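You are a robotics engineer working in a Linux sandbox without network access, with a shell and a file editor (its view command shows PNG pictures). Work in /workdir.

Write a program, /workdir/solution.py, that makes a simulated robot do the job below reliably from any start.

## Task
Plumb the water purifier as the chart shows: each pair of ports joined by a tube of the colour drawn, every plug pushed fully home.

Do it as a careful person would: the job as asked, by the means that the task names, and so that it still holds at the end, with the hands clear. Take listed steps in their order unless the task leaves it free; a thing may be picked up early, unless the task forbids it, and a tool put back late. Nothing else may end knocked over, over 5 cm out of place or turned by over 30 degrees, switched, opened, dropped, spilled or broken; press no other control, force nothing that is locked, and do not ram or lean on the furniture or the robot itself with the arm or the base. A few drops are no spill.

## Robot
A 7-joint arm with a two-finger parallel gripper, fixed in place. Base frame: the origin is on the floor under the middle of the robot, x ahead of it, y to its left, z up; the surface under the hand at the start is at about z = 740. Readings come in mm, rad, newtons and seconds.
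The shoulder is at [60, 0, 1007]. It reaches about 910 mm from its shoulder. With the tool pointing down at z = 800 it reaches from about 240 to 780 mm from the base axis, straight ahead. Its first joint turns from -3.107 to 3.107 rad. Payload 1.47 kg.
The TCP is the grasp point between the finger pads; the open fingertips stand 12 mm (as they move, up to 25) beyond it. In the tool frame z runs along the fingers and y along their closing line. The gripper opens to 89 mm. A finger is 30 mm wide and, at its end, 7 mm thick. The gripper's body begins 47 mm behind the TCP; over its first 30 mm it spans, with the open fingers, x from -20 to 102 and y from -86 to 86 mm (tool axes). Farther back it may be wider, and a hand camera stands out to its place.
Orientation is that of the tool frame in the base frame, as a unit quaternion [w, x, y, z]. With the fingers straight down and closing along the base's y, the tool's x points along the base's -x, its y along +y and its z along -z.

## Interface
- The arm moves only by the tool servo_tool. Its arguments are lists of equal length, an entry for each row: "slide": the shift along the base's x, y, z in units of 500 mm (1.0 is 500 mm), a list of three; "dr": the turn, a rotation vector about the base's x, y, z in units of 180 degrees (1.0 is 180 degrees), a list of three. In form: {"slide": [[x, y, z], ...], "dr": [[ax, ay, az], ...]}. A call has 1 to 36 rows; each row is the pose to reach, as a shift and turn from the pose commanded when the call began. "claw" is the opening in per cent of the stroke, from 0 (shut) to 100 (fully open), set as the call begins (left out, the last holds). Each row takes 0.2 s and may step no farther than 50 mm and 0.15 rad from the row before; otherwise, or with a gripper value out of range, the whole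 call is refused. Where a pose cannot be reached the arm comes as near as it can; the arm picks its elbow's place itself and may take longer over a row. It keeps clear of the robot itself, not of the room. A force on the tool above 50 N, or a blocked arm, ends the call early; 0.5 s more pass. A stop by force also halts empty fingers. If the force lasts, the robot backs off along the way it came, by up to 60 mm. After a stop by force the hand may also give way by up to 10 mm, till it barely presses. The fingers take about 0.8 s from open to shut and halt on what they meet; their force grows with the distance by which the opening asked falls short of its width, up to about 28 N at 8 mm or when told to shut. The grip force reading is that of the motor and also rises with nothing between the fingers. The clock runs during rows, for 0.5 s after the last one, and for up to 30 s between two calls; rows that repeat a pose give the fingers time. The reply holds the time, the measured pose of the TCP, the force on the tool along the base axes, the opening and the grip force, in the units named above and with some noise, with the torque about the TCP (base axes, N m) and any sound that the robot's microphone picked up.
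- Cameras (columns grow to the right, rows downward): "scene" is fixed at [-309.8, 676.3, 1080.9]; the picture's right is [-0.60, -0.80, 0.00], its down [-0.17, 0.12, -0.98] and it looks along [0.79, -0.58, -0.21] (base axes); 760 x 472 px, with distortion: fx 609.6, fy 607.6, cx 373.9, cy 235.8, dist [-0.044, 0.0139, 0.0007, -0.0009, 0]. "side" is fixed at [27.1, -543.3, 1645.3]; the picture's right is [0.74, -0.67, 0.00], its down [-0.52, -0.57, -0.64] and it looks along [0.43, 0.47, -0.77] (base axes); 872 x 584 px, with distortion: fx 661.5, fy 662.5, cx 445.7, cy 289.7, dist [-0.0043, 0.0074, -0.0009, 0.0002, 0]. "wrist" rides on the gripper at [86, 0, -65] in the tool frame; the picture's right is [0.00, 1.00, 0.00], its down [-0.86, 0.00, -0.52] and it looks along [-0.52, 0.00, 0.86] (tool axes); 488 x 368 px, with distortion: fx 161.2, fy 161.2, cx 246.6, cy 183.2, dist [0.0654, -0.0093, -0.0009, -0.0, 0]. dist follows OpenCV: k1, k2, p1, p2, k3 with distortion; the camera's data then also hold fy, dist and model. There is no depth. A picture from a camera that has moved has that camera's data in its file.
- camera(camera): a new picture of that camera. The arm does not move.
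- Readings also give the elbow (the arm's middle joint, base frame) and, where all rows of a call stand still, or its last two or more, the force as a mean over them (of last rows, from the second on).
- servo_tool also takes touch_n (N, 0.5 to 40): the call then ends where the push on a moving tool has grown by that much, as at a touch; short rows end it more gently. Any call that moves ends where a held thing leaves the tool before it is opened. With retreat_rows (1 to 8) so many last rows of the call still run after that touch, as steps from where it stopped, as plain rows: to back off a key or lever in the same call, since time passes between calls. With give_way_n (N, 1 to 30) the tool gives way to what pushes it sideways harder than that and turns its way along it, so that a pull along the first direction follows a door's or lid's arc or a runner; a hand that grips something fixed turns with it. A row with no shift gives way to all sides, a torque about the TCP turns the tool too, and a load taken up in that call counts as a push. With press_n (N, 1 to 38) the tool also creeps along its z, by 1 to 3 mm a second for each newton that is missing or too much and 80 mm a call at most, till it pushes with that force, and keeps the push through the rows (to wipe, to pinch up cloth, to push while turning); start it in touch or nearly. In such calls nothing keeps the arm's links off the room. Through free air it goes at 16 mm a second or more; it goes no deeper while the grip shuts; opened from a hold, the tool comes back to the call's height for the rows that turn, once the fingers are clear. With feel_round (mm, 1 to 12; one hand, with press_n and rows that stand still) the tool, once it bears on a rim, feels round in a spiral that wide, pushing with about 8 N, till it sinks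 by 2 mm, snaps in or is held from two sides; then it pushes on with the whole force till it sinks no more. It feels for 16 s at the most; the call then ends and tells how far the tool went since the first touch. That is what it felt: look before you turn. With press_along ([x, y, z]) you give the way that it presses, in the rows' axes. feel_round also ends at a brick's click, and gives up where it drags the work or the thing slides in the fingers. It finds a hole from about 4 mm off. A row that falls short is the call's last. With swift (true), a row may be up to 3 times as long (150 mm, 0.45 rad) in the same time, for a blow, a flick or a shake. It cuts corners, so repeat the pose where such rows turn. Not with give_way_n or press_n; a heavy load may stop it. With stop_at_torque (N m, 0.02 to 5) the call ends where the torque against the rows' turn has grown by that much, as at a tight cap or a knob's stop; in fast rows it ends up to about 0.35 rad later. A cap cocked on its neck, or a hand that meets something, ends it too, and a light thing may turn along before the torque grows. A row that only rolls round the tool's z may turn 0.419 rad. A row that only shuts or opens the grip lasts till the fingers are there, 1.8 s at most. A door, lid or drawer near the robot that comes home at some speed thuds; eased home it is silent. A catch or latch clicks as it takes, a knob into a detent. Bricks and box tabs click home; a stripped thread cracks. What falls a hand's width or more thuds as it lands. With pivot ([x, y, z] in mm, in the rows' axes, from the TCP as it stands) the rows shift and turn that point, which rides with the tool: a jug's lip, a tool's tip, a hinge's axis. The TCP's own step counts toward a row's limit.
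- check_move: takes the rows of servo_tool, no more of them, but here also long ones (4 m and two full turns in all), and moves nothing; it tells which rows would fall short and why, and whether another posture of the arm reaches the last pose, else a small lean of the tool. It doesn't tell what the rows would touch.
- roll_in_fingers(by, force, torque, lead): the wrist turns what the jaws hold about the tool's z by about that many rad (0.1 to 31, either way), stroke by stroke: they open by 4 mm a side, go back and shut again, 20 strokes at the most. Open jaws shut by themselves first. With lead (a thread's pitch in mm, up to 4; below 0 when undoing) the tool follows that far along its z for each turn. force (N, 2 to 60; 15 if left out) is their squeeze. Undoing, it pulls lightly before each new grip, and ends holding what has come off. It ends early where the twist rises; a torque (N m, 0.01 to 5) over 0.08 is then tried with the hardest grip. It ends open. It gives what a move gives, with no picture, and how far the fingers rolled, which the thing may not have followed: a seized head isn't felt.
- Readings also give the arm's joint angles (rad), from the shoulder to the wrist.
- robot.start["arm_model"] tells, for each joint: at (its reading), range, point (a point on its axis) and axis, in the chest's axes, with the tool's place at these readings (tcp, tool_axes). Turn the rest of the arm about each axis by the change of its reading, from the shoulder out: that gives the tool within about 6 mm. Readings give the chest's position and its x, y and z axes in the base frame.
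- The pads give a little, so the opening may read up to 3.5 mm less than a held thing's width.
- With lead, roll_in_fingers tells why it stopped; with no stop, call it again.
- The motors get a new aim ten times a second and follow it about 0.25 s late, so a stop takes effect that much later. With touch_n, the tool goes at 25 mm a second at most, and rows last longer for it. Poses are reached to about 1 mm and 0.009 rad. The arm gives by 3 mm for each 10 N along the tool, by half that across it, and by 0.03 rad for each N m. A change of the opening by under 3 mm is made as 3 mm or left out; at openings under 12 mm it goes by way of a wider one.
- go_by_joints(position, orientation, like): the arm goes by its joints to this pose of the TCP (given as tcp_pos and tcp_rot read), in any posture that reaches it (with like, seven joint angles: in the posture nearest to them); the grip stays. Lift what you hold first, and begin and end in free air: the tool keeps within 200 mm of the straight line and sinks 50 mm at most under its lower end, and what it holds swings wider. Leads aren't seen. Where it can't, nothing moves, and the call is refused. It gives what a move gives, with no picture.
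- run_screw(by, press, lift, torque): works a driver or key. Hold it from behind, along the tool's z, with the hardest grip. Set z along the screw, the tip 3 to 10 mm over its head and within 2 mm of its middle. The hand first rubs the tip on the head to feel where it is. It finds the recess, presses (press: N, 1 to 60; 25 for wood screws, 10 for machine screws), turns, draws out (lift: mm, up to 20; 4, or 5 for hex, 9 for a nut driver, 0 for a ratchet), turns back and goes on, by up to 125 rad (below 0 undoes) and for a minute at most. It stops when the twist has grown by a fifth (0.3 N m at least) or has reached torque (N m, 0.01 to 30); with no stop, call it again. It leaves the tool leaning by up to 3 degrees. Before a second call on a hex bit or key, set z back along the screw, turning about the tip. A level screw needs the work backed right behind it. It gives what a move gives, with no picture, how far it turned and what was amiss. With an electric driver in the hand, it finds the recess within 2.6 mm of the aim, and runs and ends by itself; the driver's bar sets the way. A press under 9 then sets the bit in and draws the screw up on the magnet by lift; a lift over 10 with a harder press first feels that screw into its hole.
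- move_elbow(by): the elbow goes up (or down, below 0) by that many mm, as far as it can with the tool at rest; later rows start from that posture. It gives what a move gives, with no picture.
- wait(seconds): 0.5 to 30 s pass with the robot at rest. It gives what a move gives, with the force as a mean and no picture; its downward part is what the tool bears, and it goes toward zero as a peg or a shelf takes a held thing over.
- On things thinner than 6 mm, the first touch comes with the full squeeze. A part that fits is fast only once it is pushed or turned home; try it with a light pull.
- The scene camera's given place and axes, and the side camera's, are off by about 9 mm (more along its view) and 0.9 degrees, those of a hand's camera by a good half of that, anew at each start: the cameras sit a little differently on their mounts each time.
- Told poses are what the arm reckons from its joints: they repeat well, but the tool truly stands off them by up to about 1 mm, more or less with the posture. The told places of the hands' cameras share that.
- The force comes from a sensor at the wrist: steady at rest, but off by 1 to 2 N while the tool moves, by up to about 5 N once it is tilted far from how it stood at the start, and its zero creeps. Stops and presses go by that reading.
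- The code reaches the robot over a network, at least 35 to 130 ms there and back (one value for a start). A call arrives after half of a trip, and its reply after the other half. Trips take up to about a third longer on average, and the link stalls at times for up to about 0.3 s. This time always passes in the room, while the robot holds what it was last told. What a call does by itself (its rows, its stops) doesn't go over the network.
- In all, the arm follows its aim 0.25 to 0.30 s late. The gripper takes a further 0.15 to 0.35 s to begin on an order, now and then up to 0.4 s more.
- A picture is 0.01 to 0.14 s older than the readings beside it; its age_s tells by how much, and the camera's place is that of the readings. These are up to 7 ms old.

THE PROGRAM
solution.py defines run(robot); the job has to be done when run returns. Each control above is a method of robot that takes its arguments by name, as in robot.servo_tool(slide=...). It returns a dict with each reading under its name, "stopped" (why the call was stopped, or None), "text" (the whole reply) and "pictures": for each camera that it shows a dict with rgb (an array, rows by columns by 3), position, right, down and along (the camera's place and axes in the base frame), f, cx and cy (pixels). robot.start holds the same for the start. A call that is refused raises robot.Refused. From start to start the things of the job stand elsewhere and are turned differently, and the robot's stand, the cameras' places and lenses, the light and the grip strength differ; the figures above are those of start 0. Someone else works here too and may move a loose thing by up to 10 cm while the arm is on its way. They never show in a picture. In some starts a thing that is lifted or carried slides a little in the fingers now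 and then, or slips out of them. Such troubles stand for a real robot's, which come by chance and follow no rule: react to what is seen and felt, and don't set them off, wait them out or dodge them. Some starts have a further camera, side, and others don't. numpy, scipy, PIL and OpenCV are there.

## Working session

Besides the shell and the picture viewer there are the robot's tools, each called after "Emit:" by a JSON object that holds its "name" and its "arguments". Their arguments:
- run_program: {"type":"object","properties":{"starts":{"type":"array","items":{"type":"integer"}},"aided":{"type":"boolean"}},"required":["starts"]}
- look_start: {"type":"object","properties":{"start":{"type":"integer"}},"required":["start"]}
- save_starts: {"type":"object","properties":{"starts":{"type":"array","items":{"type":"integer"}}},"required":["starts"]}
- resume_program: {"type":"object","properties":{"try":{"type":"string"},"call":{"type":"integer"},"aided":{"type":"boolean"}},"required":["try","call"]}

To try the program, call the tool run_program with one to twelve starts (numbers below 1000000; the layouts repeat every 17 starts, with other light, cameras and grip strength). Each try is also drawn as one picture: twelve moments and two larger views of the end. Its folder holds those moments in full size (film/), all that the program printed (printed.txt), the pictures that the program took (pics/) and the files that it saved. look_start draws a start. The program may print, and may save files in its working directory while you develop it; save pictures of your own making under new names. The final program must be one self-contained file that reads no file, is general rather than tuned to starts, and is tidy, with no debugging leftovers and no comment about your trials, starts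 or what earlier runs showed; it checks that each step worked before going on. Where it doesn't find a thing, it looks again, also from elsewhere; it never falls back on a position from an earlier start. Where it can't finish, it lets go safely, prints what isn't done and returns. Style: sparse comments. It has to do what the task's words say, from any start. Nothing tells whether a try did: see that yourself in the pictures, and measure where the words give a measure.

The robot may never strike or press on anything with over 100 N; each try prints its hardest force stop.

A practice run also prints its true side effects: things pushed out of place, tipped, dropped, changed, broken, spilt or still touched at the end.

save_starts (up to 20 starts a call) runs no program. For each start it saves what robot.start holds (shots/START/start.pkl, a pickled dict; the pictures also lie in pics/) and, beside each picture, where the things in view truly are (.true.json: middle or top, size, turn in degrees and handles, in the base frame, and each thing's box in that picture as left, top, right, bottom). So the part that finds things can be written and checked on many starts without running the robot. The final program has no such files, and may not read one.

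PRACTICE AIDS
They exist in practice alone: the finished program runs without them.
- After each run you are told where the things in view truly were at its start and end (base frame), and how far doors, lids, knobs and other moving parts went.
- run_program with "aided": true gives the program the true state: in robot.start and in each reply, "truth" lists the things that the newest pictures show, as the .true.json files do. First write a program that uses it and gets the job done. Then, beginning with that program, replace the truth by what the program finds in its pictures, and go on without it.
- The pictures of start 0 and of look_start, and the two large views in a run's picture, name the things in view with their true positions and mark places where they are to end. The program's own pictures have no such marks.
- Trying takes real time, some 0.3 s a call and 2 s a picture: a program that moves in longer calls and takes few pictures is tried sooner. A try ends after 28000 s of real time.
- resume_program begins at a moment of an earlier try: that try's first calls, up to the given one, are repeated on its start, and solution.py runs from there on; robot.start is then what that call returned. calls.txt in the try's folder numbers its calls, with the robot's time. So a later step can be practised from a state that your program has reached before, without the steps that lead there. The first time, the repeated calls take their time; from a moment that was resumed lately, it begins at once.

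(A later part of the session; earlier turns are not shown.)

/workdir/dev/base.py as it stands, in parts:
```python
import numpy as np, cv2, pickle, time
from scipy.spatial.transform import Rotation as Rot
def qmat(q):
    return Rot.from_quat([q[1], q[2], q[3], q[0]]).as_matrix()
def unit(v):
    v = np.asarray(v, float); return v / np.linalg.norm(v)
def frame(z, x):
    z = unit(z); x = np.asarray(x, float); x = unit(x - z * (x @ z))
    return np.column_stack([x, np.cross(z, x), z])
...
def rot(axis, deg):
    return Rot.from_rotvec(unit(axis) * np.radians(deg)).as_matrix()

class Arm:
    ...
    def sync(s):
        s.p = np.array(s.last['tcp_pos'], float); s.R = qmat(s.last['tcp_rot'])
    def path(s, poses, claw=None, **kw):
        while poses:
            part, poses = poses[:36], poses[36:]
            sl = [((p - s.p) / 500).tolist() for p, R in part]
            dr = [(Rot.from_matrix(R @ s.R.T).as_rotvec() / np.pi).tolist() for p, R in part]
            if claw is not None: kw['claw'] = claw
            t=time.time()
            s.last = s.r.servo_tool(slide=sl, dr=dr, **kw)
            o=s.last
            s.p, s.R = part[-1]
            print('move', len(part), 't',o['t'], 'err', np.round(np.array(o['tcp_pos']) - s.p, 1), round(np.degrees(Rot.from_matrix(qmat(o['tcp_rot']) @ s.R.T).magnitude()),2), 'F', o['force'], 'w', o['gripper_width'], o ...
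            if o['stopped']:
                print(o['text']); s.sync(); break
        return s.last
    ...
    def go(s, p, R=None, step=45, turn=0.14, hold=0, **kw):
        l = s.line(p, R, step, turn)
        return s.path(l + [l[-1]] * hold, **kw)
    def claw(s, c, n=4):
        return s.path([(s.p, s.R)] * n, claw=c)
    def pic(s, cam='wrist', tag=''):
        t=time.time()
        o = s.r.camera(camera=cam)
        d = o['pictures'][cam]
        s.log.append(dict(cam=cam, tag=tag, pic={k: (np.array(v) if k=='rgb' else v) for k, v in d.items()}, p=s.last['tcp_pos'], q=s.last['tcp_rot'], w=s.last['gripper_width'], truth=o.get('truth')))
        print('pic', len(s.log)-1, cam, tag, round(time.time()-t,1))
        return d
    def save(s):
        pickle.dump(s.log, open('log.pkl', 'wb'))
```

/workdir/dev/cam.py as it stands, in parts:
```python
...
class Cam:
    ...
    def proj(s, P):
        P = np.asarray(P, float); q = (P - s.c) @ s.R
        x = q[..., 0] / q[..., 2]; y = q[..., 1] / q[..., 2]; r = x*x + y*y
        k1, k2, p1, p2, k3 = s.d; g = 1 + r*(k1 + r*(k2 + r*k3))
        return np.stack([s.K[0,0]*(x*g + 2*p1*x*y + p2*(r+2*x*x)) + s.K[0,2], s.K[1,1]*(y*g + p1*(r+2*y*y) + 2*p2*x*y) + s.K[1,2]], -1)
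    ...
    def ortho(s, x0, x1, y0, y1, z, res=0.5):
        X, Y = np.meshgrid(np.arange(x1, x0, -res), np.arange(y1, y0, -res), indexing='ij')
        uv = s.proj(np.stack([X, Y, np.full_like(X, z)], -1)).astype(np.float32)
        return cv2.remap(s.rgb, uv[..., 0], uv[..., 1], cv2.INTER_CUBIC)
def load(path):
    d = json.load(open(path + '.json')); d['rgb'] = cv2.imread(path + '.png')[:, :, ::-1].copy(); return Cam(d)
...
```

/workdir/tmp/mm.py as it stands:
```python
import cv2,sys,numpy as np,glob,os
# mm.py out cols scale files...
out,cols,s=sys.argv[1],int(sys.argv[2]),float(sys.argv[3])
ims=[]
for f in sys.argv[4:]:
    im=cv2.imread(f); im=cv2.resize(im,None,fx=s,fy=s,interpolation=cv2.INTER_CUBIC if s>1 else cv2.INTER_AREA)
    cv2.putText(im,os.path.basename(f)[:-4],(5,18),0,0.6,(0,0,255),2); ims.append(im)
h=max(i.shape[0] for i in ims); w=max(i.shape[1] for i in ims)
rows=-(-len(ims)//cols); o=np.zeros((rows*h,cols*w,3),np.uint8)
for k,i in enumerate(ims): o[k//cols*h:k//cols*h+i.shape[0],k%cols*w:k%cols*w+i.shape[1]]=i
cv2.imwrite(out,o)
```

```bash
cd /workdir; cat > dev/kin.py <<'E'
class Kin:
    def __init__(s, start):
        m = start['arm_model']
        c = np.array(start['chest position'], float); A = np.array(start['chest axes'], float).T
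        s.q0 = np.array(m['at']); s.lim = np.array(m['range'])
        s.pt = np.array(m['point']) @ A.T + c
        s.ax = np.array([unit(a) for a in m['axis']]) @ A.T
        s.tcp = A @ np.array(m['tcp']) + c
        s.R = Rot.from_matrix(A @ np.array(m['tool_axes']).T).as_matrix()
    def fk(s, q):
        Rs = Rot.from_rotvec(s.ax * (np.asarray(q) - s.q0)[:, None]).as_matrix()
        R = np.eye(3); t = np.zeros(3); pts = np.empty((7, 3)); axs = np.empty((7, 3))
        for i in range(7):
            pts[i] = R @ s.pt[i] + t; axs[i] = R @ s.ax[i]
            R = R @ Rs[i]; t = pts[i] - R @ s.pt[i]
        return R @ s.tcp + t, R @ s.R, pts, axs
    def ik(s, p, R, q, iters=60, pull=0.1):
        q = np.array(q, float)
        for i in range(iters):
            p1, R1, pts, axs = s.fk(q)
            e = np.r_[(p - p1) / 300, Rot.from_matrix(R @ R1.T).as_rotvec()]
            J = np.vstack([np.cross(axs, p1 - pts).T / 300, axs.T])
            Ji = J.T @ np.linalg.inv(J @ J.T + 1e-4 * np.eye(6))
            n = np.zeros(7); n[2] = -q[2] * pull * (i < iters - 8)
            dq = Ji @ e + n - Ji @ (J @ n)
            q = np.clip(q + dq * min(1, 0.4 / (np.abs(dq).max() + 1e-9)), s.lim[:, 0] + 0.03, s.lim[:, 1] - 0.03)
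        return q, np.linalg.norm(e)
E
cat > tmp/t.py <<'E'
exec(open('dev/base.py').read()); exec(open('dev/kin.py').read())
np.set_printoptions(precision=2,suppress=True)
for i in range(17):
    s=pickle.load(open(f'shots/{i}/start.pkl','rb')); k=Kin(s); print(i,s['joint angles'],s['chest position'],k.pt[0])
s=pickle.load(open('shots/0/start.pkl','rb')); k=Kin(s)
print(k.fk([-0.333, 0.3, 1.044, 2.529, -0.552, 0.525, -1.963])[:2])
print(k.fk([0]*7))
print(k.ik(np.array([-10,455,960]), frame([0,0,-1], [0.8034,-0.5955,0]), [1.6,0,0,1.9,0,1.3,0]))
N = frame([0,0,-1],[1,0,0])
for p,yaw,t in [([330,0,1000],0,25),([579,270,775],0,50),([331,270,775],180,50),([331,270,775],170,50),([330,210,830],90,-40),([330,140,830],-90,-40),([330,210,830],0,-40),([560,210,830],0,-40),([560,210,830],90,-40)]:
    R=rot([0,0,1],yaw)@rot([0,1,0],-t)@N
    q,e=k.ik(np.array(p),R,[0.3,0,0,1.9,0,1.3,-np.radians(yaw)*0.8],pull=0.3)
    print(p,yaw,t,q,round(e,3),k.fk(q)[2][[3,5]].ravel())
E
python3 tmp/t.py
```

```text
0 [0.976, -0.103, 0.016, 1.862, 0.002, 1.382, -2.15] [0.1, -0.1, 1006.8] [  60.1   -0.1 1006.8]
1 [1.306, -0.927, -0.817, 2.183, -0.63, 1.674, -2.478] [-0.0, -0.1, 1007.1] [  60.    -0.1 1007.1]
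2 [0.932, -0.534, 0.017, 2.416, 0.009, 1.26, -2.197] [-0.1, -0.1, 1007.0] [  59.9   -0.1 1007. ]
3 [0.525, 0.01, 0.014, 1.658, 0.0, 1.473, -2.602] [0.1, -0.1, 1006.9] [  60.1   -0.1 1006.9]
4 [0.763, 0.021, 0.002, 1.915, 0.0, 1.208, -2.379] [-0.1, 0.1, 1007.1] [  59.9    0.1 1007.1]
5 [1.147, -0.473, -0.948, 2.169, -0.398, 1.285, -2.772] [0.0, 0.1, 1006.9] [  60.     0.1 1006.9]
6 [-0.606, -0.286, 0.253, 1.946, 0.072, 1.475, 2.772] [0.0, 0.1, 1007.1] [  60.     0.1 1007.1]
7 [-0.962, -0.188, 0.677, 2.061, 0.124, 1.23, 2.81] [0.2, 0.2, 1007.2] [  60.2    0.2 1007.2]
8 [-0.476, -0.047, 0.021, 1.792, 0.0, 1.4, 2.686] [-0.2, -0.1, 1006.9] [  59.8   -0.1 1006.9]
9 [-0.616, -0.155, 0.035, 2.023, 0.005, 1.274, 2.559] [-0.1, -0.1, 1007.0] [  59.9   -0.1 1007. ]
10 [-0.778, -0.272, 0.389, 2.026, 0.105, 1.37, 2.719] [-0.1, 0.0, 1007.0] [  59.9    0.  1007. ]
11 [-1.646, -0.756, 0.763, 2.035, 0.499, 1.686, 2.169] [-0.0, -0.1, 1006.8] [  60.    -0.1 1006.8]
12 [1.201, -0.579, -0.541, 2.065, -0.286, 1.587, -2.412] [-0.2, -0.1, 1006.9] [  59.8   -0.1 1006.9]
13 [0.792, -0.021, 0.04, 1.925, 0.002, 1.237, -2.309] [0.0, 0.0, 1007.0] [  60.    0. 1007.]
14 [-0.744, -0.255, 0.29, 2.073, 0.075, 1.314, 2.66] [-0.1, -0.0, 1007.2] [  59.9    0.  1007.2]
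15 [-1.805, -0.834, 1.306, 1.822, 0.799, 1.592, 2.545] [-0.1, -0.1, 1006.7] [  59.9   -0.1 1006.7]
16 [1.335, -0.81, -0.761, 2.161, -0.522, 1.623, -2.416] [-0.1, 0.2, 1007.1] [  59.9    0.2 1007.1]
(array([336.75, 269.65, 768.  ]), array([[-1.  , -0.  ,  0.01],
       [-0.  ,  1.  , -0.01],
       [-0.01, -0.01, -1.  ]]))
(array([ -41.02,   -0.11, 1889.07]), array([[-1.,  0., -0.],
       [-0., -1.,  0.],
       [-0.,  0.,  1.]]), array([[  60.1 ,   -0.1 , 1006.8 ],
       [  60.1 ,   -0.1 , 1006.8 ],
       [  60.12,   -0.07, 1299.75],
       [ 112.62,   -0.1 , 1299.75],
       [  35.05,   -0.1 , 1642.22],
       [  35.05,   -0.1 , 1642.22],
       [ -40.94,   -0.12, 1739.27]]), array([[ 0.,  0.,  1.],
       [-0.,  1.,  0.],
       [ 0., -0.,  1.],
       [ 0.,  1., -0.],
       [-0.,  0.,  1.],
       [-0.,  1., -0.],
       [-0.,  0.,  1.]]))
(array([ 1.72, -0.02,  0.01,  2.09,  0.  ,  1.08,  2.36]), np.float64(9.964983806182672e-16))
[330, 0, 1000] 0 25 [ 0.01 -1.2  -0.01  2.91 -0.01  0.99  0.01] 0.0 [-193.21   -2.93 1163.02  156.76   -0.7  1191.59]
[579, 270, 775] 0 50 [ 0.55  0.52 -0.    2.08 -2.09  0.48  2.52] 0.0 [ 222.89   99.53 1235.17  429.63  225.91  981.02]
[331, 270, 775] 180 50 [ 0.54  0.62  0.    1.87  0.41  1.46 -2.82] 0.0 [ 242.86  108.81 1214.93  473.74  246.37  988.93]
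[331, 270, 775] 170 50 [ 0.49  0.57  0.    1.96  0.5   1.39 -2.77] 0.0 [ 238.94   95.71 1224.56  467.65  218.2   987.93]
[330, 210, 830] 90 -40 [ 0.92  0.23  0.    2.22 -0.42  1.3  -0.41] 0.0 [ 132.07   94.62 1279.62  299.75  315.24 1063.94]
[330, 140, 830] -90 -40 [ 0.1  -0.28 -0.    2.87  1.07  0.82  0.81] 0.0 [  29.77   -3.19 1302.86  275.23   21.72 1053.  ]
[330, 210, 830] 0 -40 [0.47 0.29 0.   2.14 0.3  1.37 0.31] 0.0 [ 179.6    59.9  1272.7   433.12  187.13 1065.72]
[560, 210, 830] 0 -40 [0.3  1.07 0.   0.83 0.2  1.91 0.3 ] 0.0 [ 329.5    83.64 1101.61  663.08  187.31 1065.75]
[560, 210, 830] 90 -40 [ 0.63  0.72  0.    1.48 -0.55  1.43 -0.73] 0.0 [ 247.9   135.78 1193.47  509.59  325.08 1055.68]
```

```bash
cd /workdir; cat >> dev/base.py <<'E'
def q_of(R):
    x,y,z,w = Rot.from_matrix(R).as_quat(); return [float(w),float(x),float(y),float(z)]
def joints(a, p, R, like=None):
    t=time.time()
    try:
        a.last = a.r.go_by_joints(position=[float(v) for v in p], orientation=q_of(R), **({} if like is None else dict(like=[float(v) for v in like])))
    except a.r.Refused as e:
        print('refused', e); return False
    print('joints', a.last['t'], a.last['tcp_pos'], a.last['joint angles'], a.last['stopped'], round(time.time()-t,1))
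    a.p=np.array(p,float); a.R=R
    return True
N = frame([0,0,-1],[1,0,0])
E
sed -i "s/'w', o\['gripper_width'\]/'q', np.round(o['joint angles'],2).tolist(), 'w', o['gripper_width']/" dev/base.py
cat > dev/e2.py <<'E'
def run(robot):
    a = Arm(robot); k=Kin(robot.start)
    v = np.array([-0.8034,0.5955,0])
    p = [20,435,960]
    a.go([200,435,1000]); a.go(p, frame([0,0,-1], v)); a.pic('scene')
    a.claw(30); a.pic('scene')
    a.claw(16); a.pic('scene')
    a.go(p, frame([0,0,-1], [0.5955,0.8034,0])); a.pic('scene')
    a.claw(100); a.pic('scene')
    a.go([300,350,1000])
    R = rot([0,1,0], -25) @ N
    p=np.array([360,0,1000])
    if not joints(a, p, R, k.ik(p,R,[0,0,0,1.9,0,1.3,0])[0]):
        a.go(p,R)
    a.pic()
    a.claw(0); a.pic()
    a.go([330,170,900], R); a.pic()
    a.go([400,170,900], R); a.pic()
    a.go([400,-140,900], R); a.pic()
    a.go([330,-140,900], R); a.pic()
    for yaw,y in ((60,-40),(-60,60)):
        a.go([400,y,930], rot([0,0,1],yaw)@rot([0,1,0], -5) @ N); a.pic()
    a.go([400,0,930], rot([0,1,0], -70) @ N); a.pic()
    a.save()
E
cat dev/base.py dev/kin.py dev/e2.py > solution.py
```

```text
(no output)
```

Emit:
{"name": "run_program", "arguments": {"starts": [0], "aided": true}}

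```text
start 0: the program ran to its end; ended at 37 s after 30 calls; force stops 0; side effects: none; picture: runs/004_start0/film.png
truly, at the start (base frame, mm): red tube middle [455.0, 270.0, 745.0]; red tube plug middle [331.0, 270.0, 747.0], turned -90.0 degrees; red tube plug middle [579.0, 270.0, 747.0], turned -90.0 degrees; white tube middle [443.0, -273.0, 749.0]; white tube plug middle [320.0, -291.0, 747.0], turned 99.0 degrees; white tube plug middle [564.0, -245.0, 747.0], turned 85.0 degrees; white tube middle [524.0, 342.0, 745.0]; white tube plug middle [401.0, 321.0, 747.0], turned -81.0 degrees; white tube plug middle [647.0, 364.0, 747.0], turned -80.0 degrees; white tube middle [409.0, 348.0, 747.0]; white tube plug middle [288.0, 317.0, 747.0], turned -76.0 degrees; white tube plug middle [529.0, 381.0, 747.0], turned -74.0 degrees; blue tube middle [449.0, -329.0, 745.0]; blue tube plug middle [324.0, -334.0, 747.0], turned -88.0 degrees; blue tube plug middle [573.0, -325.0, 747.0], turned -88.0 degrees; blue tube middle [478.0, 371.0, 746.0]
truly, at the end (base frame, mm): red tube middle [455.0, 270.0, 745.0]; red tube plug middle [331.0, 270.0, 747.0], turned -90.0 degrees; red tube plug middle [579.0, 270.0, 747.0], turned -90.0 degrees; white tube middle [443.0, -273.0, 749.0]; white tube plug middle [320.0, -291.0, 747.0], turned 99.0 degrees; white tube plug middle [564.0, -245.0, 747.0], turned 85.0 degrees; white tube middle [524.0, 342.0, 745.0]; white tube plug middle [401.0, 321.0, 747.0], turned -81.0 degrees; white tube plug middle [647.0, 364.0, 747.0], turned -80.0 degrees; white tube middle [409.0, 348.0, 747.0]; white tube plug middle [288.0, 317.0, 747.0], turned -76.0 degrees; white tube plug middle [529.0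, 381.0, 747.0], turned -74.0 degrees; blue tube middle [449.0, -329.0, 745.0]; blue tube plug middle [324.0, -334.0, 747.0], turned -88.0 degrees; blue tube plug middle [573.0, -325.0, 747.0], turned -88.0 degrees; blue tube middle [478.0, 371.0, 746.0]
move 4 t 1.4 err [-0.9  0.2  0.2] 0.16 F [-0.3, 0.1, 0.0] q [1.08, -0.06, 0.18, 2.01, 0.01, 1.19, -1.89] w 88.8 0.0 None [] 1.5
move 5 t 3.1 err [-0.3  0.1 -0.3] 0.13 F [-0.4, 0.1, 0.2] q [1.21, -0.11, 0.44, 2.17, 0.05, 1.07, -0.88] w 88.8 0.0 None [] 2.0
pic 0 scene  1.1
move 4 t 5.5 err [-0.5  0.1 -0.1] 0.14 F [-0.2, 0.0, 0.1] q [1.21, -0.11, 0.44, 2.17, 0.05, 1.07, -0.88] w 26.9 0.0 None [] 3.0
pic 1 scene  1.1
move 4 t 7.4 err [-0.5  0.2  0. ] 0.14 F [-0.5, 0.0, 0.1] q [1.21, -0.11, 0.44, 2.17, 0.05, 1.07, -0.88] w 14.1 0.1 None [] 2.3
pic 2 scene  1.1
move 12 t 10.6 err [-0.3  0.1 -0.4] 0.16 F [-0.2, -0.2, -0.2] q [1.09, -0.12, 0.55, 2.17, 0.07, 1.07, 0.68] w 14.1 0.0 None [] 3.4
pic 3 scene  1.0
move 4 t 13.1 err [-0.3  0.1 -0.3] 0.13 F [0.0, 0.1, -0.1] q [1.1, -0.12, 0.55, 2.17, 0.07, 1.07, 0.68] w 88.8 0.0 None [] 2.5
pic 4 scene  1.0
move 7 t 15.2 err [ 0.3  0.1 -0.1] 0.13 F [-0.1, 0.1, -0.3] q [0.87, -0.17, 0.1, 2.13, 0.02, 1.18, 0.02] w 88.8 0.1 None [] 2.9
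joints 17.2 [360.4, -0.2, 1000.1] [0.003, -1.026, -0.007, 2.852, -0.002, 0.881, -0.003] None 3.1
pic 5 wrist  0.7
move 4 t 19.7 err [ 0.4 -0.4  0. ] 0.31 F [0.0, 0.0, 0.2] q [0.0, -1.03, -0.01, 2.85, -0.0, 0.88, -0.0] w 0.0 23.2 None [] 3.4
pic 6 wrist  1.1
move 5 t 21.6 err [-0.1  0.1 -0.4] 0.12 F [0.0, 0.0, 0.2] q [0.23, -0.78, 0.57, 2.97, 0.21, 0.53, 0.56] w 0.0 23.0 None [] 2.7
pic 7 wrist  0.8
move 2 t 22.7 err [ 0.4 -0.2 -0.2] 0.12 F [-0.2, 0.0, 0.0] q [0.0, -0.49, 0.59, 2.81, 0.09, 0.38, 0.51] w 0.0 23.0 None [] 1.8
pic 8 wrist  0.8
move 7 t 25.6 err [ 0.5  0.1 -0.3] 0.17 F [-0.3, 0.1, 0.1] q [-0.1, -0.52, -0.39, 2.86, 0.04, 0.37, -0.51] w 0.0 22.9 None [] 3.4
pic 9 wrist  1.3
move 2 t 27.4 err [ 0.8 -0.1  0.1] 0.27 F [-0.2, 0.0, 0.1] q [-0.3, -0.84, -0.39, 3.03, -0.07, 0.55, -0.57] w 0.0 22.5 None [] 2.9
pic 10 wrist  0.9
move 8 t 29.7 err [ 0.4  0.1 -0.3] 0.15 F [-0.3, -0.4, -0.1] q [0.21, -0.44, -0.36, 2.57, -0.08, 0.96, -1.11] w 0.0 22.7 None [] 3.2
pic 11 wrist  0.9
move 15 t 33.5 err [0.3 0.4 0. ] 0.34 F [-0.3, -0.2, 0.0] q [-0.12, -0.42, 0.32, 2.55, 0.06, 0.96, 1.2] w 0.0 22.5 None [] 4.9
pic 12 wrist  1.4
move 11 t 37.2 err [ 0.2  4.3 -0.3] 5.42 F [-0.3, 0.1, 0.3] q [0.32, -0.9, -0.6, 3.09, -2.7, 0.36, 2.34] w 0.0 22.7 None [] 5.3
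pic 13 wrist  1.1
```

```bash
cd /workdir; R=$(ls -d runs/* | tail -1); echo $R; cut -c1-260 $R/printed.txt; ls $R/pics/*.png
```

```text
runs/004_start0
move 4 t 1.4 err [-0.9  0.2  0.2] 0.16 F [-0.3, 0.1, 0.0] q [1.08, -0.06, 0.18, 2.01, 0.01, 1.19, -1.89] w 88.8 0.0 None [] 1.5
move 5 t 3.1 err [-0.3  0.1 -0.3] 0.13 F [-0.4, 0.1, 0.2] q [1.21, -0.11, 0.44, 2.17, 0.05, 1.07, -0.88] w 88.8 0.0 None [] 2.0
pic 0 scene  1.1
move 4 t 5.5 err [-0.5  0.1 -0.1] 0.14 F [-0.2, 0.0, 0.1] q [1.21, -0.11, 0.44, 2.17, 0.05, 1.07, -0.88] w 26.9 0.0 None [] 3.0
pic 1 scene  1.1
move 4 t 7.4 err [-0.5  0.2  0. ] 0.14 F [-0.5, 0.0, 0.1] q [1.21, -0.11, 0.44, 2.17, 0.05, 1.07, -0.88] w 14.1 0.1 None [] 2.3
pic 2 scene  1.1
move 12 t 10.6 err [-0.3  0.1 -0.4] 0.16 F [-0.2, -0.2, -0.2] q [1.09, -0.12, 0.55, 2.17, 0.07, 1.07, 0.68] w 14.1 0.0 None [] 3.4
pic 3 scene  1.0
move 4 t 13.1 err [-0.3  0.1 -0.3] 0.13 F [0.0, 0.1, -0.1] q [1.1, -0.12, 0.55, 2.17, 0.07, 1.07, 0.68] w 88.8 0.0 None [] 2.5
pic 4 scene  1.0
move 7 t 15.2 err [ 0.3  0.1 -0.1] 0.13 F [-0.1, 0.1, -0.3] q [0.87, -0.17, 0.1, 2.13, 0.02, 1.18, 0.02] w 88.8 0.1 None [] 2.9
joints 17.2 [360.4, -0.2, 1000.1] [0.003, -1.026, -0.007, 2.852, -0.002, 0.881, -0.003] None 3.1
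pic 5 wrist  0.7
move 4 t 19.7 err [ 0.4 -0.4  0. ] 0.31 F [0.0, 0.0, 0.2] q [0.0, -1.03, -0.01, 2.85, -0.0, 0.88, -0.0] w 0.0 23.2 None [] 3.4
pic 6 wrist  1.1
move 5 t 21.6 err [-0.1  0.1 -0.4] 0.12 F [0.0, 0.0, 0.2] q [0.23, -0.78, 0.57, 2.97, 0.21, 0.53, 0.56] w 0.0 23.0 None [] 2.7
pic 7 wrist  0.8
move 2 t 22.7 err [ 0.4 -0.2 -0.2] 0.12 F [-0.2, 0.0, 0.0] q [0.0, -0.49, 0.59, 2.81, 0.09, 0.38, 0.51] w 0.0 23.0 None [] 1.8
pic 8 wrist  0.8
move 7 t 25.6 err [ 0.5  0.1 -0.3] 0.17 F [-0.3, 0.1, 0.1] q [-0.1, -0.52, -0.39, 2.86, 0.04, 0.37, -0.51] w 0.0 22.9 None [] 3.4
pic 9 wrist  1.3
move 2 t 27.4 err [ 0.8 -0.1  0.1] 0.27 F [-0.2, 0.0, 0.1] q [-0.3, -0.84, -0.39, 3.03, -0.07, 0.55, -0.57] w 0.0 22.5 None [] 2.9
pic 10 wrist  0.9
move 8 t 29.7 err [ 0.4  0.1 -0.3] 0.15 F [-0.3, -0.4, -0.1] q [0.21, -0.44, -0.36, 2.57, -0.08, 0.96, -1.11] w 0.0 22.7 None [] 3.2
pic 11 wrist  0.9
move 15 t 33.5 err [0.3 0.4 0. ] 0.34 F [-0.3, -0.2, 0.0] q [-0.12, -0.42, 0.32, 2.55, 0.06, 0.96, 1.2] w 0.0 22.5 None [] 4.9
pic 12 wrist  1.4
move 11 t 37.2 err [ 0.2  4.3 -0.3] 5.42 F [-0.3, 0.1, 0.3] q [0.32, -0.9, -0.6, 3.09, -2.7, 0.36, 2.34] w 0.0 22.7 None [] 5.3
pic 13 wrist  1.1
runs/004_start0/pics/000_scene.png
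runs/004_start0/pics/000_side.png
runs/004_start0/pics/000_wrist.png
runs/004_start0/pics/003_scene.png
runs/004_start0/pics/005_scene.png
runs/004_start0/pics/007_scene.png
runs/004_start0/pics/009_scene.png
runs/004_start0/pics/011_scene.png
runs/004_start0/pics/014_wrist.png
runs/004_start0/pics/017_wrist.png
runs/004_start0/pics/019_wrist.png
runs/004_start0/pics/021_wrist.png
runs/004_start0/pics/024_wrist.png
runs/004_start0/pics/026_wrist.png
runs/004_start0/pics/028_wrist.png
runs/004_start0/pics/031_wrist.png
runs/004_start0/pics/033_wrist.png
```

```bash
cd /workdir; cat > tmp/t.py <<'E'
exec(open('dev/base.py').read()); exec(open('dev/cam.py').read())
L=pickle.load(open('runs/004_start0/log.pkl','rb'))
ims=[]
for i,ax in ((0,1),(1,1),(2,1),(3,0)):
    e=L[i]; c=Cam(e['pic']); R=qmat(e['q']); p=np.array(e['p'])
    U,Z=np.meshgrid(np.arange(-110,130,0.6),np.arange(-330,50,0.6))
    uv=c.proj(p+U[...,None]*R[:,ax]+Z[...,None]*R[:,2]).astype(np.float32)
    im=cv2.remap(c.rgb,uv[...,0],uv[...,1],cv2.INTER_CUBIC)
    im=(255*(im/255.)**0.6).astype(np.uint8)
    for u in range(-100,130,20):
        for z in range(-320,50,20):
            cv2.circle(im,(int((u+110)/.6),int((z+330)/.6)),1 if (u%100 or z%100) else 3,(255,0,0),-1)
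    ims.append(im)
cv2.imwrite('tmp/a.png',np.hstack(ims)[:,:,::-1])
E
python3 tmp/t.py;  P=runs/004_start0/pics; python3 tmp/mm.py tmp/b.png 3 1 $P/0{14,17,19,21,24,26,28,31,33}_wrist.png
```

```text
(no output)
```

View /workdir/tmp/a.png

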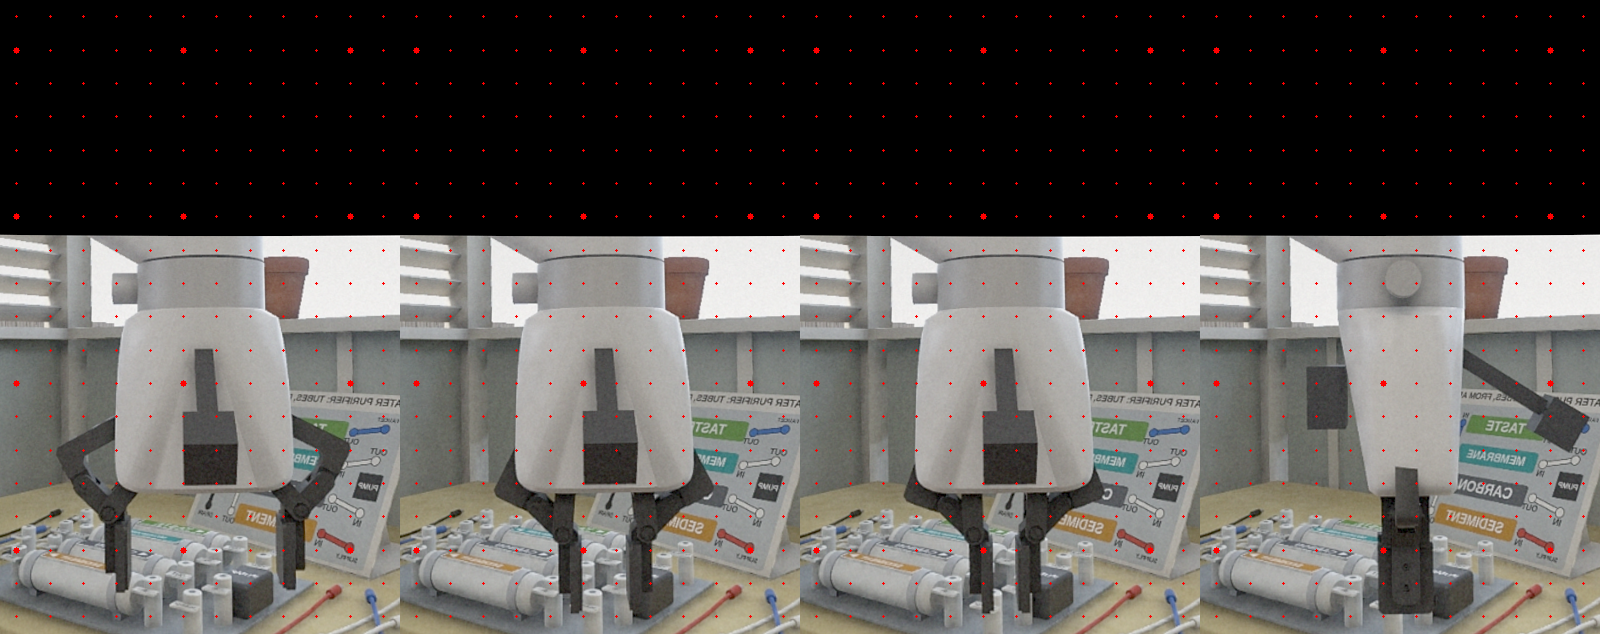

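View /workdir/tmp/b.png

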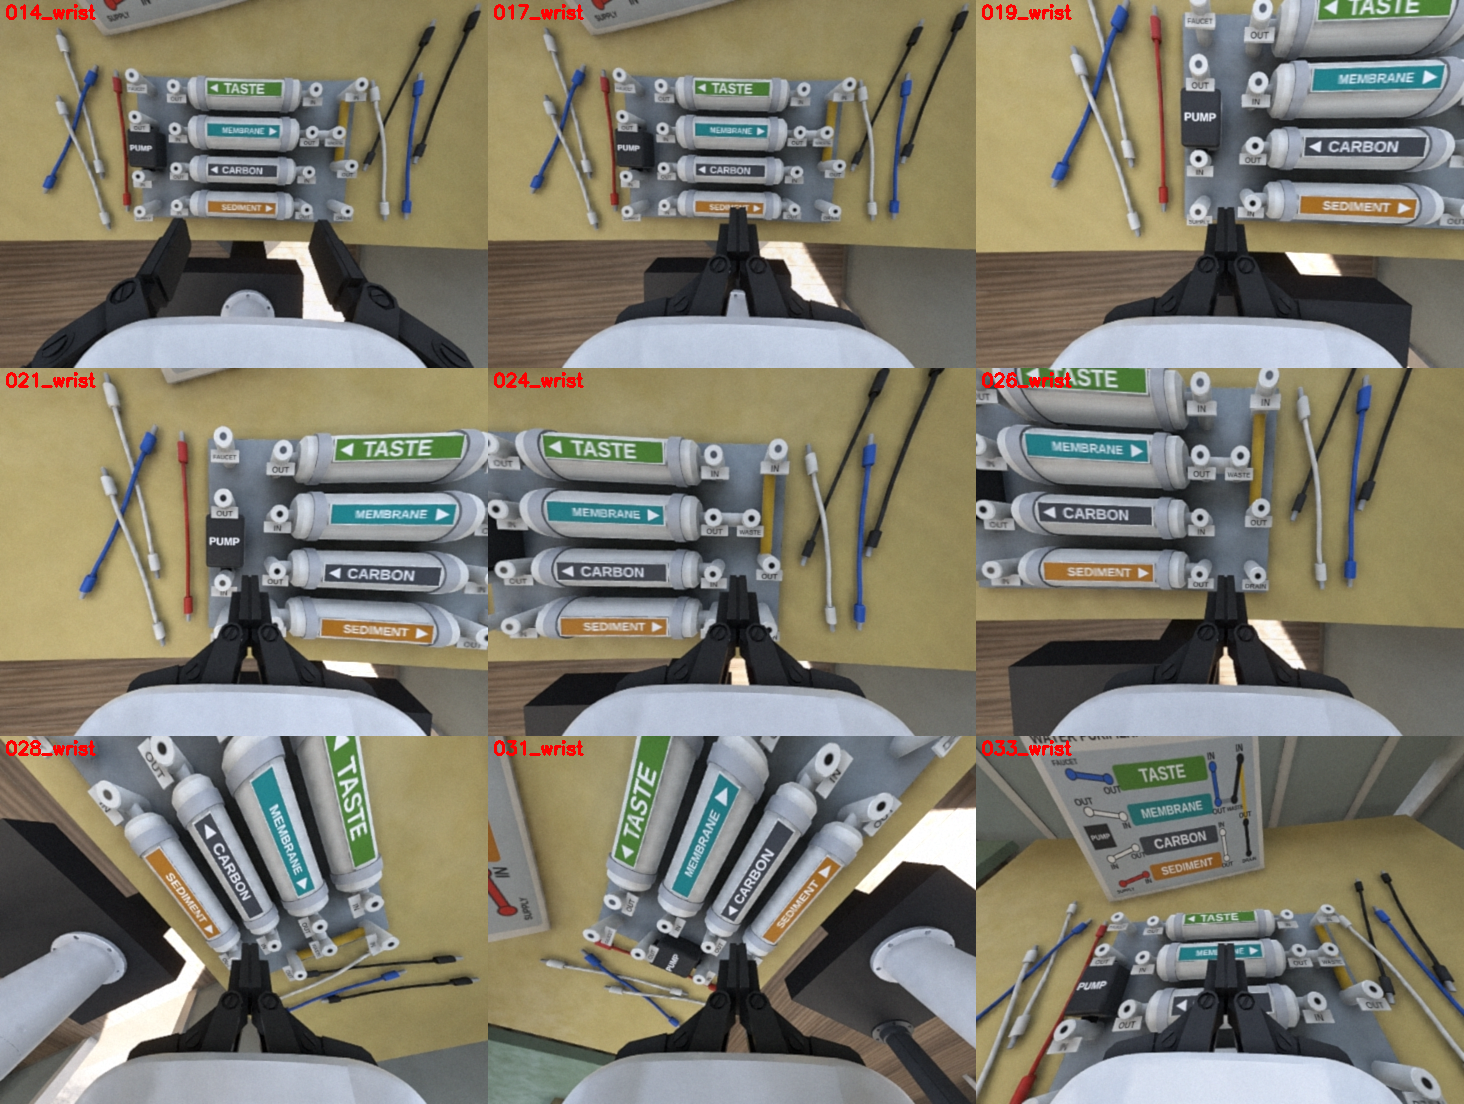

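```bash
cd /workdir
cat > tmp/t.py <<'E'
exec(open('dev/base.py').read()); exec(open('dev/cam.py').read())
from scipy.optimize import least_squares
from scipy import ndimage as ndi
np.set_printoptions(precision=2,suppress=True)
L=[e for e in pickle.load(open('runs/004_start0/log.pkl','rb')) if e['cam']=='wrist']
def holes(c,z):
    res=0.8; x0,x1,y0,y1=230,700,-320,320
    im=c.ortho(x0,x1,y0,y1,z,res).astype(np.float32); g=im.min(2)
    k=np.arange(-14,15)*res; X,Y=np.meshgrid(k,k); r=np.hypot(X,Y); an=((np.arctan2(Y,X)+np.pi)/(2*np.pi)*8).astype(int)%8
    f=lambda m: cv2.filter2D(g,-1,(m/m.sum()).astype(np.float32))
    S=np.array([f((r>6)&(r<8.5)&(an==i)) for i in range(8)]); C=f(r<3)
    s=(S.min(0)-C-0.5*(S.max(0)-S.min(0)))/(S.mean(0)+20)
    pk=np.argwhere((s==ndi.maximum_filter(s,15))&(s>0.1))
    out=[]
    for i,j in pk:
        P=np.array([x1-i*res,y1-j*res,z])
        k=np.arange(-7,7.1,0.35); X,Y=np.meshgrid(k,k); r=np.hypot(X,Y)
        G=c.rgb.astype(np.float32).mean(2)
        for it in range(5):
            uv=c.proj(P+np.stack([X,Y,0*X],-1)).astype(np.float32); v=cv2.remap(G,uv[...,0],uv[...,1],cv2.INTER_LINEAR)
            hi=np.median(v[(r>6)&(r<7)]); lo=v[r<2].mean(); w=np.clip((hi-v)/(hi-lo)*1.5-0.25,0,1)*(r<6.8)
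            P=P+[(w*X).sum()/w.sum(),(w*Y).sum()/w.sum(),0]
        out.append((P,c.proj(P),s[i,j],np.sqrt(w.sum()*.35**2/np.pi)))
    return out
cams=[Cam(e['pic']) for e in L]
H=[holes(c,797) for c in cams]
for h in H: print(len(h),np.round(sorted([o[2] for o in h]),2), np.median([o[3] for o in h]))
P0=np.array([o[0] for o in H[1] if o[2]>0.2]); print(P0)
obs=[]
for i,h in enumerate(H):
    for o in h:
        d=np.linalg.norm(P0-o[0],axis=1)
        if d.min()<16: obs.append((i,d.argmin(),o[1]))
for e,c in zip(L,cams):
    R=qmat(e['q']); print(R.T@(c.c-e['p']), Rot.from_matrix(R.T@c.R).as_rotvec(degrees=True))
def res(x):
    D=Rot.from_rotvec(x[3:6]/100).as_matrix(); P=np.c_[x[7:].reshape(-1,2),np.full(len(P0),x[6])]
    r=[]
    for i,j,uv in obs:
        c=Cam(L[i]['pic']); c.c=c.c+c.R@x[:3]; c.R=c.R@D; r.append(c.proj(P[j])-uv)
    return np.ravel(r)
s=least_squares(res,np.r_[np.zeros(6),797,P0[:,:2].ravel()],loss='soft_l1',f_scale=0.3)
print(s.x[:7],s.x[7:].reshape(-1,2)); r=s.fun.reshape(-1,2); print(np.sqrt((r**2).mean()))
print(np.sqrt(np.diag(np.linalg.inv(s.jac.T@s.jac)))[:9]*0.3)
for i in range(len(L)): 
    m=[k for k,o in enumerate(obs) if o[0]==i]; print(i,len(m),r[m].mean(0),r[m].std(0))
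import json
for i in range(17): print(sorted({t['centre'][2] for t in json.load(open(f'shots/{i}/pics/000_side.true.json'))['things'] if 'plug' in t['name']}),end=' ')
E
python3 tmp/t.py
```

```text
19 [0.14 0.18 0.19 0.48 0.49 0.52 0.54 0.57 0.58 0.61 0.61 0.62 0.62 0.62
 0.64 0.64 0.65 0.66 0.67] 3.6777477
19 [0.12 0.14 0.19 0.48 0.49 0.53 0.54 0.57 0.59 0.59 0.61 0.62 0.63 0.63
 0.63 0.63 0.64 0.65 0.66] 3.6586523
14 [0.1  0.11 0.11 0.11 0.16 0.16 0.37 0.48 0.51 0.56 0.58 0.71 0.72 0.72] 3.9462337
11 [0.11 0.13 0.13 0.15 0.21 0.52 0.53 0.54 0.69 0.71 0.73] 3.9384692
16 [0.1  0.1  0.11 0.11 0.11 0.16 0.17 0.48 0.5  0.52 0.56 0.67 0.69 0.72
 0.72 0.73] 3.9656994
13 [0.11 0.11 0.12 0.32 0.49 0.5  0.57 0.64 0.65 0.66 0.7  0.72 0.73] 3.8151145
15 [0.1  0.11 0.12 0.13 0.13 0.15 0.18 0.54 0.61 0.64 0.64 0.65 0.65 0.66
 0.66] 3.905798
16 [0.1  0.13 0.13 0.13 0.13 0.14 0.17 0.19 0.47 0.53 0.57 0.59 0.61 0.67
 0.75 0.78] 3.9777267
16 [0.12 0.14 0.29 0.41 0.45 0.47 0.53 0.57 0.58 0.6  0.63 0.67 0.7  0.7
 0.71 0.72] 3.7496405
[[ 558.39  193.69  797.  ]
 [ 544.1   127.36  797.  ]
 [ 544.66 -189.21  797.  ]
 [ 539.26 -115.56  797.  ]
 [ 493.26  195.82  797.  ]
 [ 474.9   129.39  797.  ]
 [ 469.18 -113.88  797.  ]
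 [ 468.21 -160.24  797.  ]
 [ 410.13 -186.37  797.  ]
 [ 405.52  131.42  797.  ]
 [ 399.2  -112.23  797.  ]
 [ 390.4   199.01  797.  ]
 [ 335.74  133.43  797.  ]
 [ 328.56 -110.71  797.  ]
 [ 326.46 -184.53  797.  ]
 [ 324.84  201.02  797.  ]]
[ 85.96  -1.09 -65.  ] [-24.52 -24.49  87.6 ]
[ 85.76  -0.89 -65.11] [-24.37 -24.47  87.68]
[ 85.72  -0.74 -65.44] [-24.25 -24.42  87.64]
[ 85.41  -0.36 -65.25] [-24.41 -24.48  87.71]
[ 85.72  -1.1  -65.44] [-24.3  -24.42  87.59]
[ 85.8   -1.07 -65.18] [-24.44 -24.39  87.6 ]
[ 86.91  -1.56 -64.79] [-24.38 -24.53  87.54]
[ 85.17  -0.28 -64.9 ] [-24.41 -24.51  87.54]
[ 86.42  -1.01 -65.6 ] [-24.49 -24.38  87.68]
[ -0.97  -0.92  -9.8    0.55  -1.06  -1.05 806.85] [[ 561.5   201.37]
 [ 547.34  133.83]
 [ 549.3  -182.81]
 [ 543.45 -109.84]
 [ 495.66  202.56]
 [ 477.54  134.99]
 [ 473.52 -108.69]
 [ 472.76 -154.62]
 [ 415.29 -180.74]
 [ 407.63  136.16]
 [ 403.58 -107.4 ]
 [ 391.92  204.43]
 [ 337.68  137.4 ]
 [ 333.71 -106.26]
 [ 331.98 -179.49]
 [ 325.95  205.64]]
0.1594508059981161
[0.17 0.26 0.18 0.08 0.05 0.05 0.2  0.26 0.25]
0 16 [0.06 0.09] [0.05 0.07]
1 16 [0.12 0.1 ] [0.06 0.07]
2 7 [-0.06 -0.12] [0.04 0.05]
3 6 [-0.06 -0.22] [0.03 0.07]
4 9 [-0.07 -0.01] [0.09 0.08]
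5 10 [-0.03  0.23] [0.08 0.29]
6 8 [0.09 0.03] [0.08 0.12]
7 8 [ 0.15 -0.15] [0.08 0.04]
8 13 [-0.2  0. ] [0.14 0.17]
[747.0] [747.0, 752.0] [747.0] [747.0] [747.0] [747.0] [747.0] [747.0] [747.0] [747.0, 749.0] [747.0] [747.0] [747.0] [747.0] [747.0] [747.0] [747.0] 
```

```bash
cd /workdir
python3 - <<'E'
s=open('/workdir/dev/base.py').read()
s=s.replace("import numpy as np, cv2, pickle, time","import numpy as np, cv2, pickle, time, builtins\ndef print(*a):\n    with open('log.txt','a') as f: builtins.print(*a,file=f)\nif __name__=='__main__': print=builtins.print")
s=s.replace("p=s.last['tcp_pos'], q=s.last['tcp_rot'], w=s.last['gripper_width']","p=o['tcp_pos'], q=o['tcp_rot'], w=o['gripper_width']")
s=s.replace("print(o['text']); s.sync(); break","s.sync(); break")
s=s.replace("'F', o['force'],","'F', o['force'], o['wrist_torque'], [l for l in o['text'].split('\\n') if 'sound' in l or 'hear' in l],")
s+='''
UP=np.array([0,0,1.])
def grip_pose(F, s, d, a=50, back=16, deep=6):
    s=unit(s); d=unit(np.asarray(d,float)-s*(s@np.asarray(d,float))); c,n=np.cos(np.radians(a)),np.sin(np.radians(a))
    R=frame(s*n+d*c, s*c-d*n)
    A=np.asarray(F,float)-back*s+deep*d
    return A-R@[-15,0,25],R
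def jpath(a,k,p,R,seed,**kw):
    q0=np.array(a.last['joint angles']); q1,e=k.ik(p,R,seed,pull=0.2)
    n=int(np.abs(q1-q0).max()/0.07)+2
    return a.path([k.fk(q0+(q1-q0)*i/n)[:2] for i in range(1,n)]+[(np.array(p,float),R)],**kw)
def show(a,col,o=None):
    o=o or a.r.camera(camera='side')
    print([(t['name'],t['centre'],t.get('corners',[0]*4)[::2],t.get('yaw'),t.get('tilt')) for t in o['truth'] if col in t['name'] and abs(t['centre'][1]-a.p[1])<330])
'''
open('/workdir/dev/base.py','w').write(s)
E
cat > dev/e3.py <<'E'
def run(robot):
    a = Arm(robot); k=Kin(robot.start)
    s=unit([-249,-9,0]); F=np.array([324,-334,747.])+5.5*s
    p,R=grip_pose(F,s,-UP)
    pre=p+[0,0,120]
    joints(a,pre,R,k.ik(pre,R,[-.6,.6,0,1.9,-.4,1.4,2.7])[0])
    a.go(p+[0,0,20],claw=32); a.pic()
    a.go(p+[0,0,-6],step=5,touch_n=2); print(a.last['tcp_pos'],p)
    a.go(p); a.pic()
    a.claw(0); a.pic(); a.pic('side')
    a.go(p+[0,0,220],step=30); a.pic(); show(a,'blue')
    B=np.array([473.5,-108.7,806.9])
    p,R=grip_pose(B+[0,0,200],-UP,[0,-1,0])
    jpath(a,k,p,R,[0,0,0,2,0.5,1,1.5]); a.pic(); show(a,'blue')
    p,R=grip_pose(B+[0,0,25],-UP,[0,-1,0])
    a.go(p,R,hold=3); a.pic(); show(a,'blue')
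    for i in range(16):
        a.go(p-[0,0,2*i+2],hold=2)
        if a.last['force'][2]>20: break
        if i in (3,8): a.pic()
    print(a.last['text'])
    a.pic(); show(a,'blue')
    a.save()
E
cat dev/base.py dev/kin.py dev/e3.py > solution.py
```

```text
(no output)
```

Emit:
{"name": "run_program", "arguments": {"starts": [0], "aided": true}}

```text
start 0: the program crashed; ended at 8 s after 3 calls; force stops 0; side effects: none; picture: runs/005_start0/film.png
truly, at the start (base frame, mm): red tube middle [455.0, 270.0, 745.0]; red tube plug middle [331.0, 270.0, 747.0], turned -90.0 degrees; red tube plug middle [579.0, 270.0, 747.0], turned -90.0 degrees; white tube middle [443.0, -273.0, 749.0]; white tube plug middle [320.0, -291.0, 747.0], turned 99.0 degrees; white tube plug middle [564.0, -245.0, 747.0], turned 85.0 degrees; white tube middle [524.0, 342.0, 745.0]; white tube plug middle [401.0, 321.0, 747.0], turned -81.0 degrees; white tube plug middle [647.0, 364.0, 747.0], turned -80.0 degrees; white tube middle [409.0, 348.0, 747.0]; white tube plug middle [288.0, 317.0, 747.0], turned -76.0 degrees; white tube plug middle [529.0, 381.0, 747.0], turned -74.0 degrees; blue tube middle [449.0, -329.0, 745.0]; blue tube plug middle [324.0, -334.0, 747.0], turned -88.0 degrees; blue tube plug middle [573.0, -325.0, 747.0], turned -88.0 degrees; blue tube middle [478.0, 371.0, 746.0]
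truly, at the end (base frame, mm): red tube middle [455.0, 270.0, 745.0]; red tube plug middle [331.0, 270.0, 747.0], turned -90.0 degrees; red tube plug middle [579.0, 270.0, 747.0], turned -90.0 degrees; white tube middle [443.0, -273.0, 749.0]; white tube plug middle [320.0, -291.0, 747.0], turned 99.0 degrees; white tube plug middle [564.0, -245.0, 747.0], turned 85.0 degrees; white tube middle [524.0, 342.0, 745.0]; white tube plug middle [401.0, 321.0, 747.0], turned -81.0 degrees; white tube plug middle [647.0, 364.0, 747.0], turned -80.0 degrees; white tube middle [409.0, 348.0, 747.0]; white tube plug middle [288.0, 317.0, 747.0], turned -76.0 degrees; white tube plug middle [529.0, 381.0, 747.0], turned -74.0 degrees; blue tube middle [449.0, -329.0, 745.0]; blue tube plug middle [324.0, -334.0, 747.0], turned -88.0 degrees; blue tube plug middle [573.0, -325.0, 747.0], turned -88.0 degrees; blue tube middle [478.0, 371.0, 746.0]
Traceback (most recent call last):
  File "solution.py", line 118, in run
    a.go(p+[0,0,20],claw=32); a.pic()
                              ~~~~~^^
  File "solution.py", line 54, in pic
    s.log.append(dict(cam=cam, tag=tag, pic={k: (np.array(v) if k=='rgb' else v) for k, v in d.items()}, p=o['tcp_pos'], q=o['tcp_rot'], w=o['gripper_width'], truth=o.get('truth')))
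                                                                                                           ~^^^^^^^^^^^
KeyError: 'tcp_pos'
```

```bash
cd /workdir; R=$(ls -d runs/* | tail -1); echo $R; cut -c1-420 $R/log.txt | sed 's/ q \[[^]]*\]//'; python3 tmp/mm.py tmp/b.png 3 1.5 $(ls $R/pics/*wrist.png | tail -n +2); python3 - <<'E'
import cv2
i=cv2.imread('/workdir/tmp/b.png'); h,w=552,732
cv2.imwrite('/workdir/tmp/b.png',cv2.vconcat([cv2.hconcat([i[r*h+130:r*h+480,c*w+150:c*w+600] for c in range(3)]) for r in range(i.shape[0]//h)]))
E
```

```text
runs/005_start0
joints 6.1 [344.0, -332.8, 888.4] [-0.553, 0.534, -0.051, 1.655, -0.456, 1.696, 2.618] None 6.5
move 3 t 7.9 err [-0.2 -0.   0.1] 0.36 F [-0.5, -0.4, 0.1] [0.01, -0.06, -0.05] [] w 28.8 0.1 None [] 1.8
```

View /workdir/tmp/b.png

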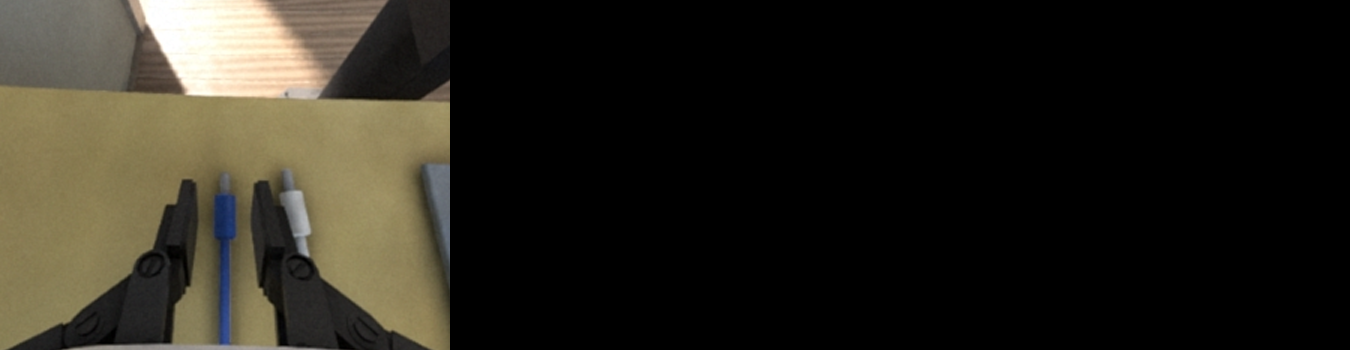

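```bash
cd /workdir; sed -i "s/p=o\['tcp_pos'\], q=o\['tcp_rot'\], w=o\['gripper_width'\]/p=s.last['tcp_pos'], q=s.last['tcp_rot'], w=s.last['gripper_width']/" dev/base.py; cat dev/base.py dev/kin.py dev/e3.py > solution.py
cat > tmp/last.sh <<'X'
R=$(ls -d runs/* | tail -1); echo $R; cut -c1-420 $R/log.txt | sed 's/ q \[[^]]*\]//; s/ \[\] / /g; s/ None / /' | grep -v '^pic'
python3 - $R <<'E'
import cv2,sys,glob,numpy as np
fs=sorted(glob.glob(sys.argv[1]+'/pics/*wrist.png'))[1:]
ims=[cv2.resize(cv2.imread(f)[110:330,145:345],None,fx=2,fy=2,interpolation=cv2.INTER_CUBIC) for f in fs]
for i,f in zip(ims,fs): cv2.putText(i,f[-13:-10],(5,18),0,0.6,(0,0,255),2)
while len(ims)%4: ims.append(0*ims[0])
cv2.imwrite('tmp/b.png',np.vstack([np.hstack(ims[k:k+4]) for k in range(0,len(ims),4)]))
E
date
X
```

```text
(no output)
```

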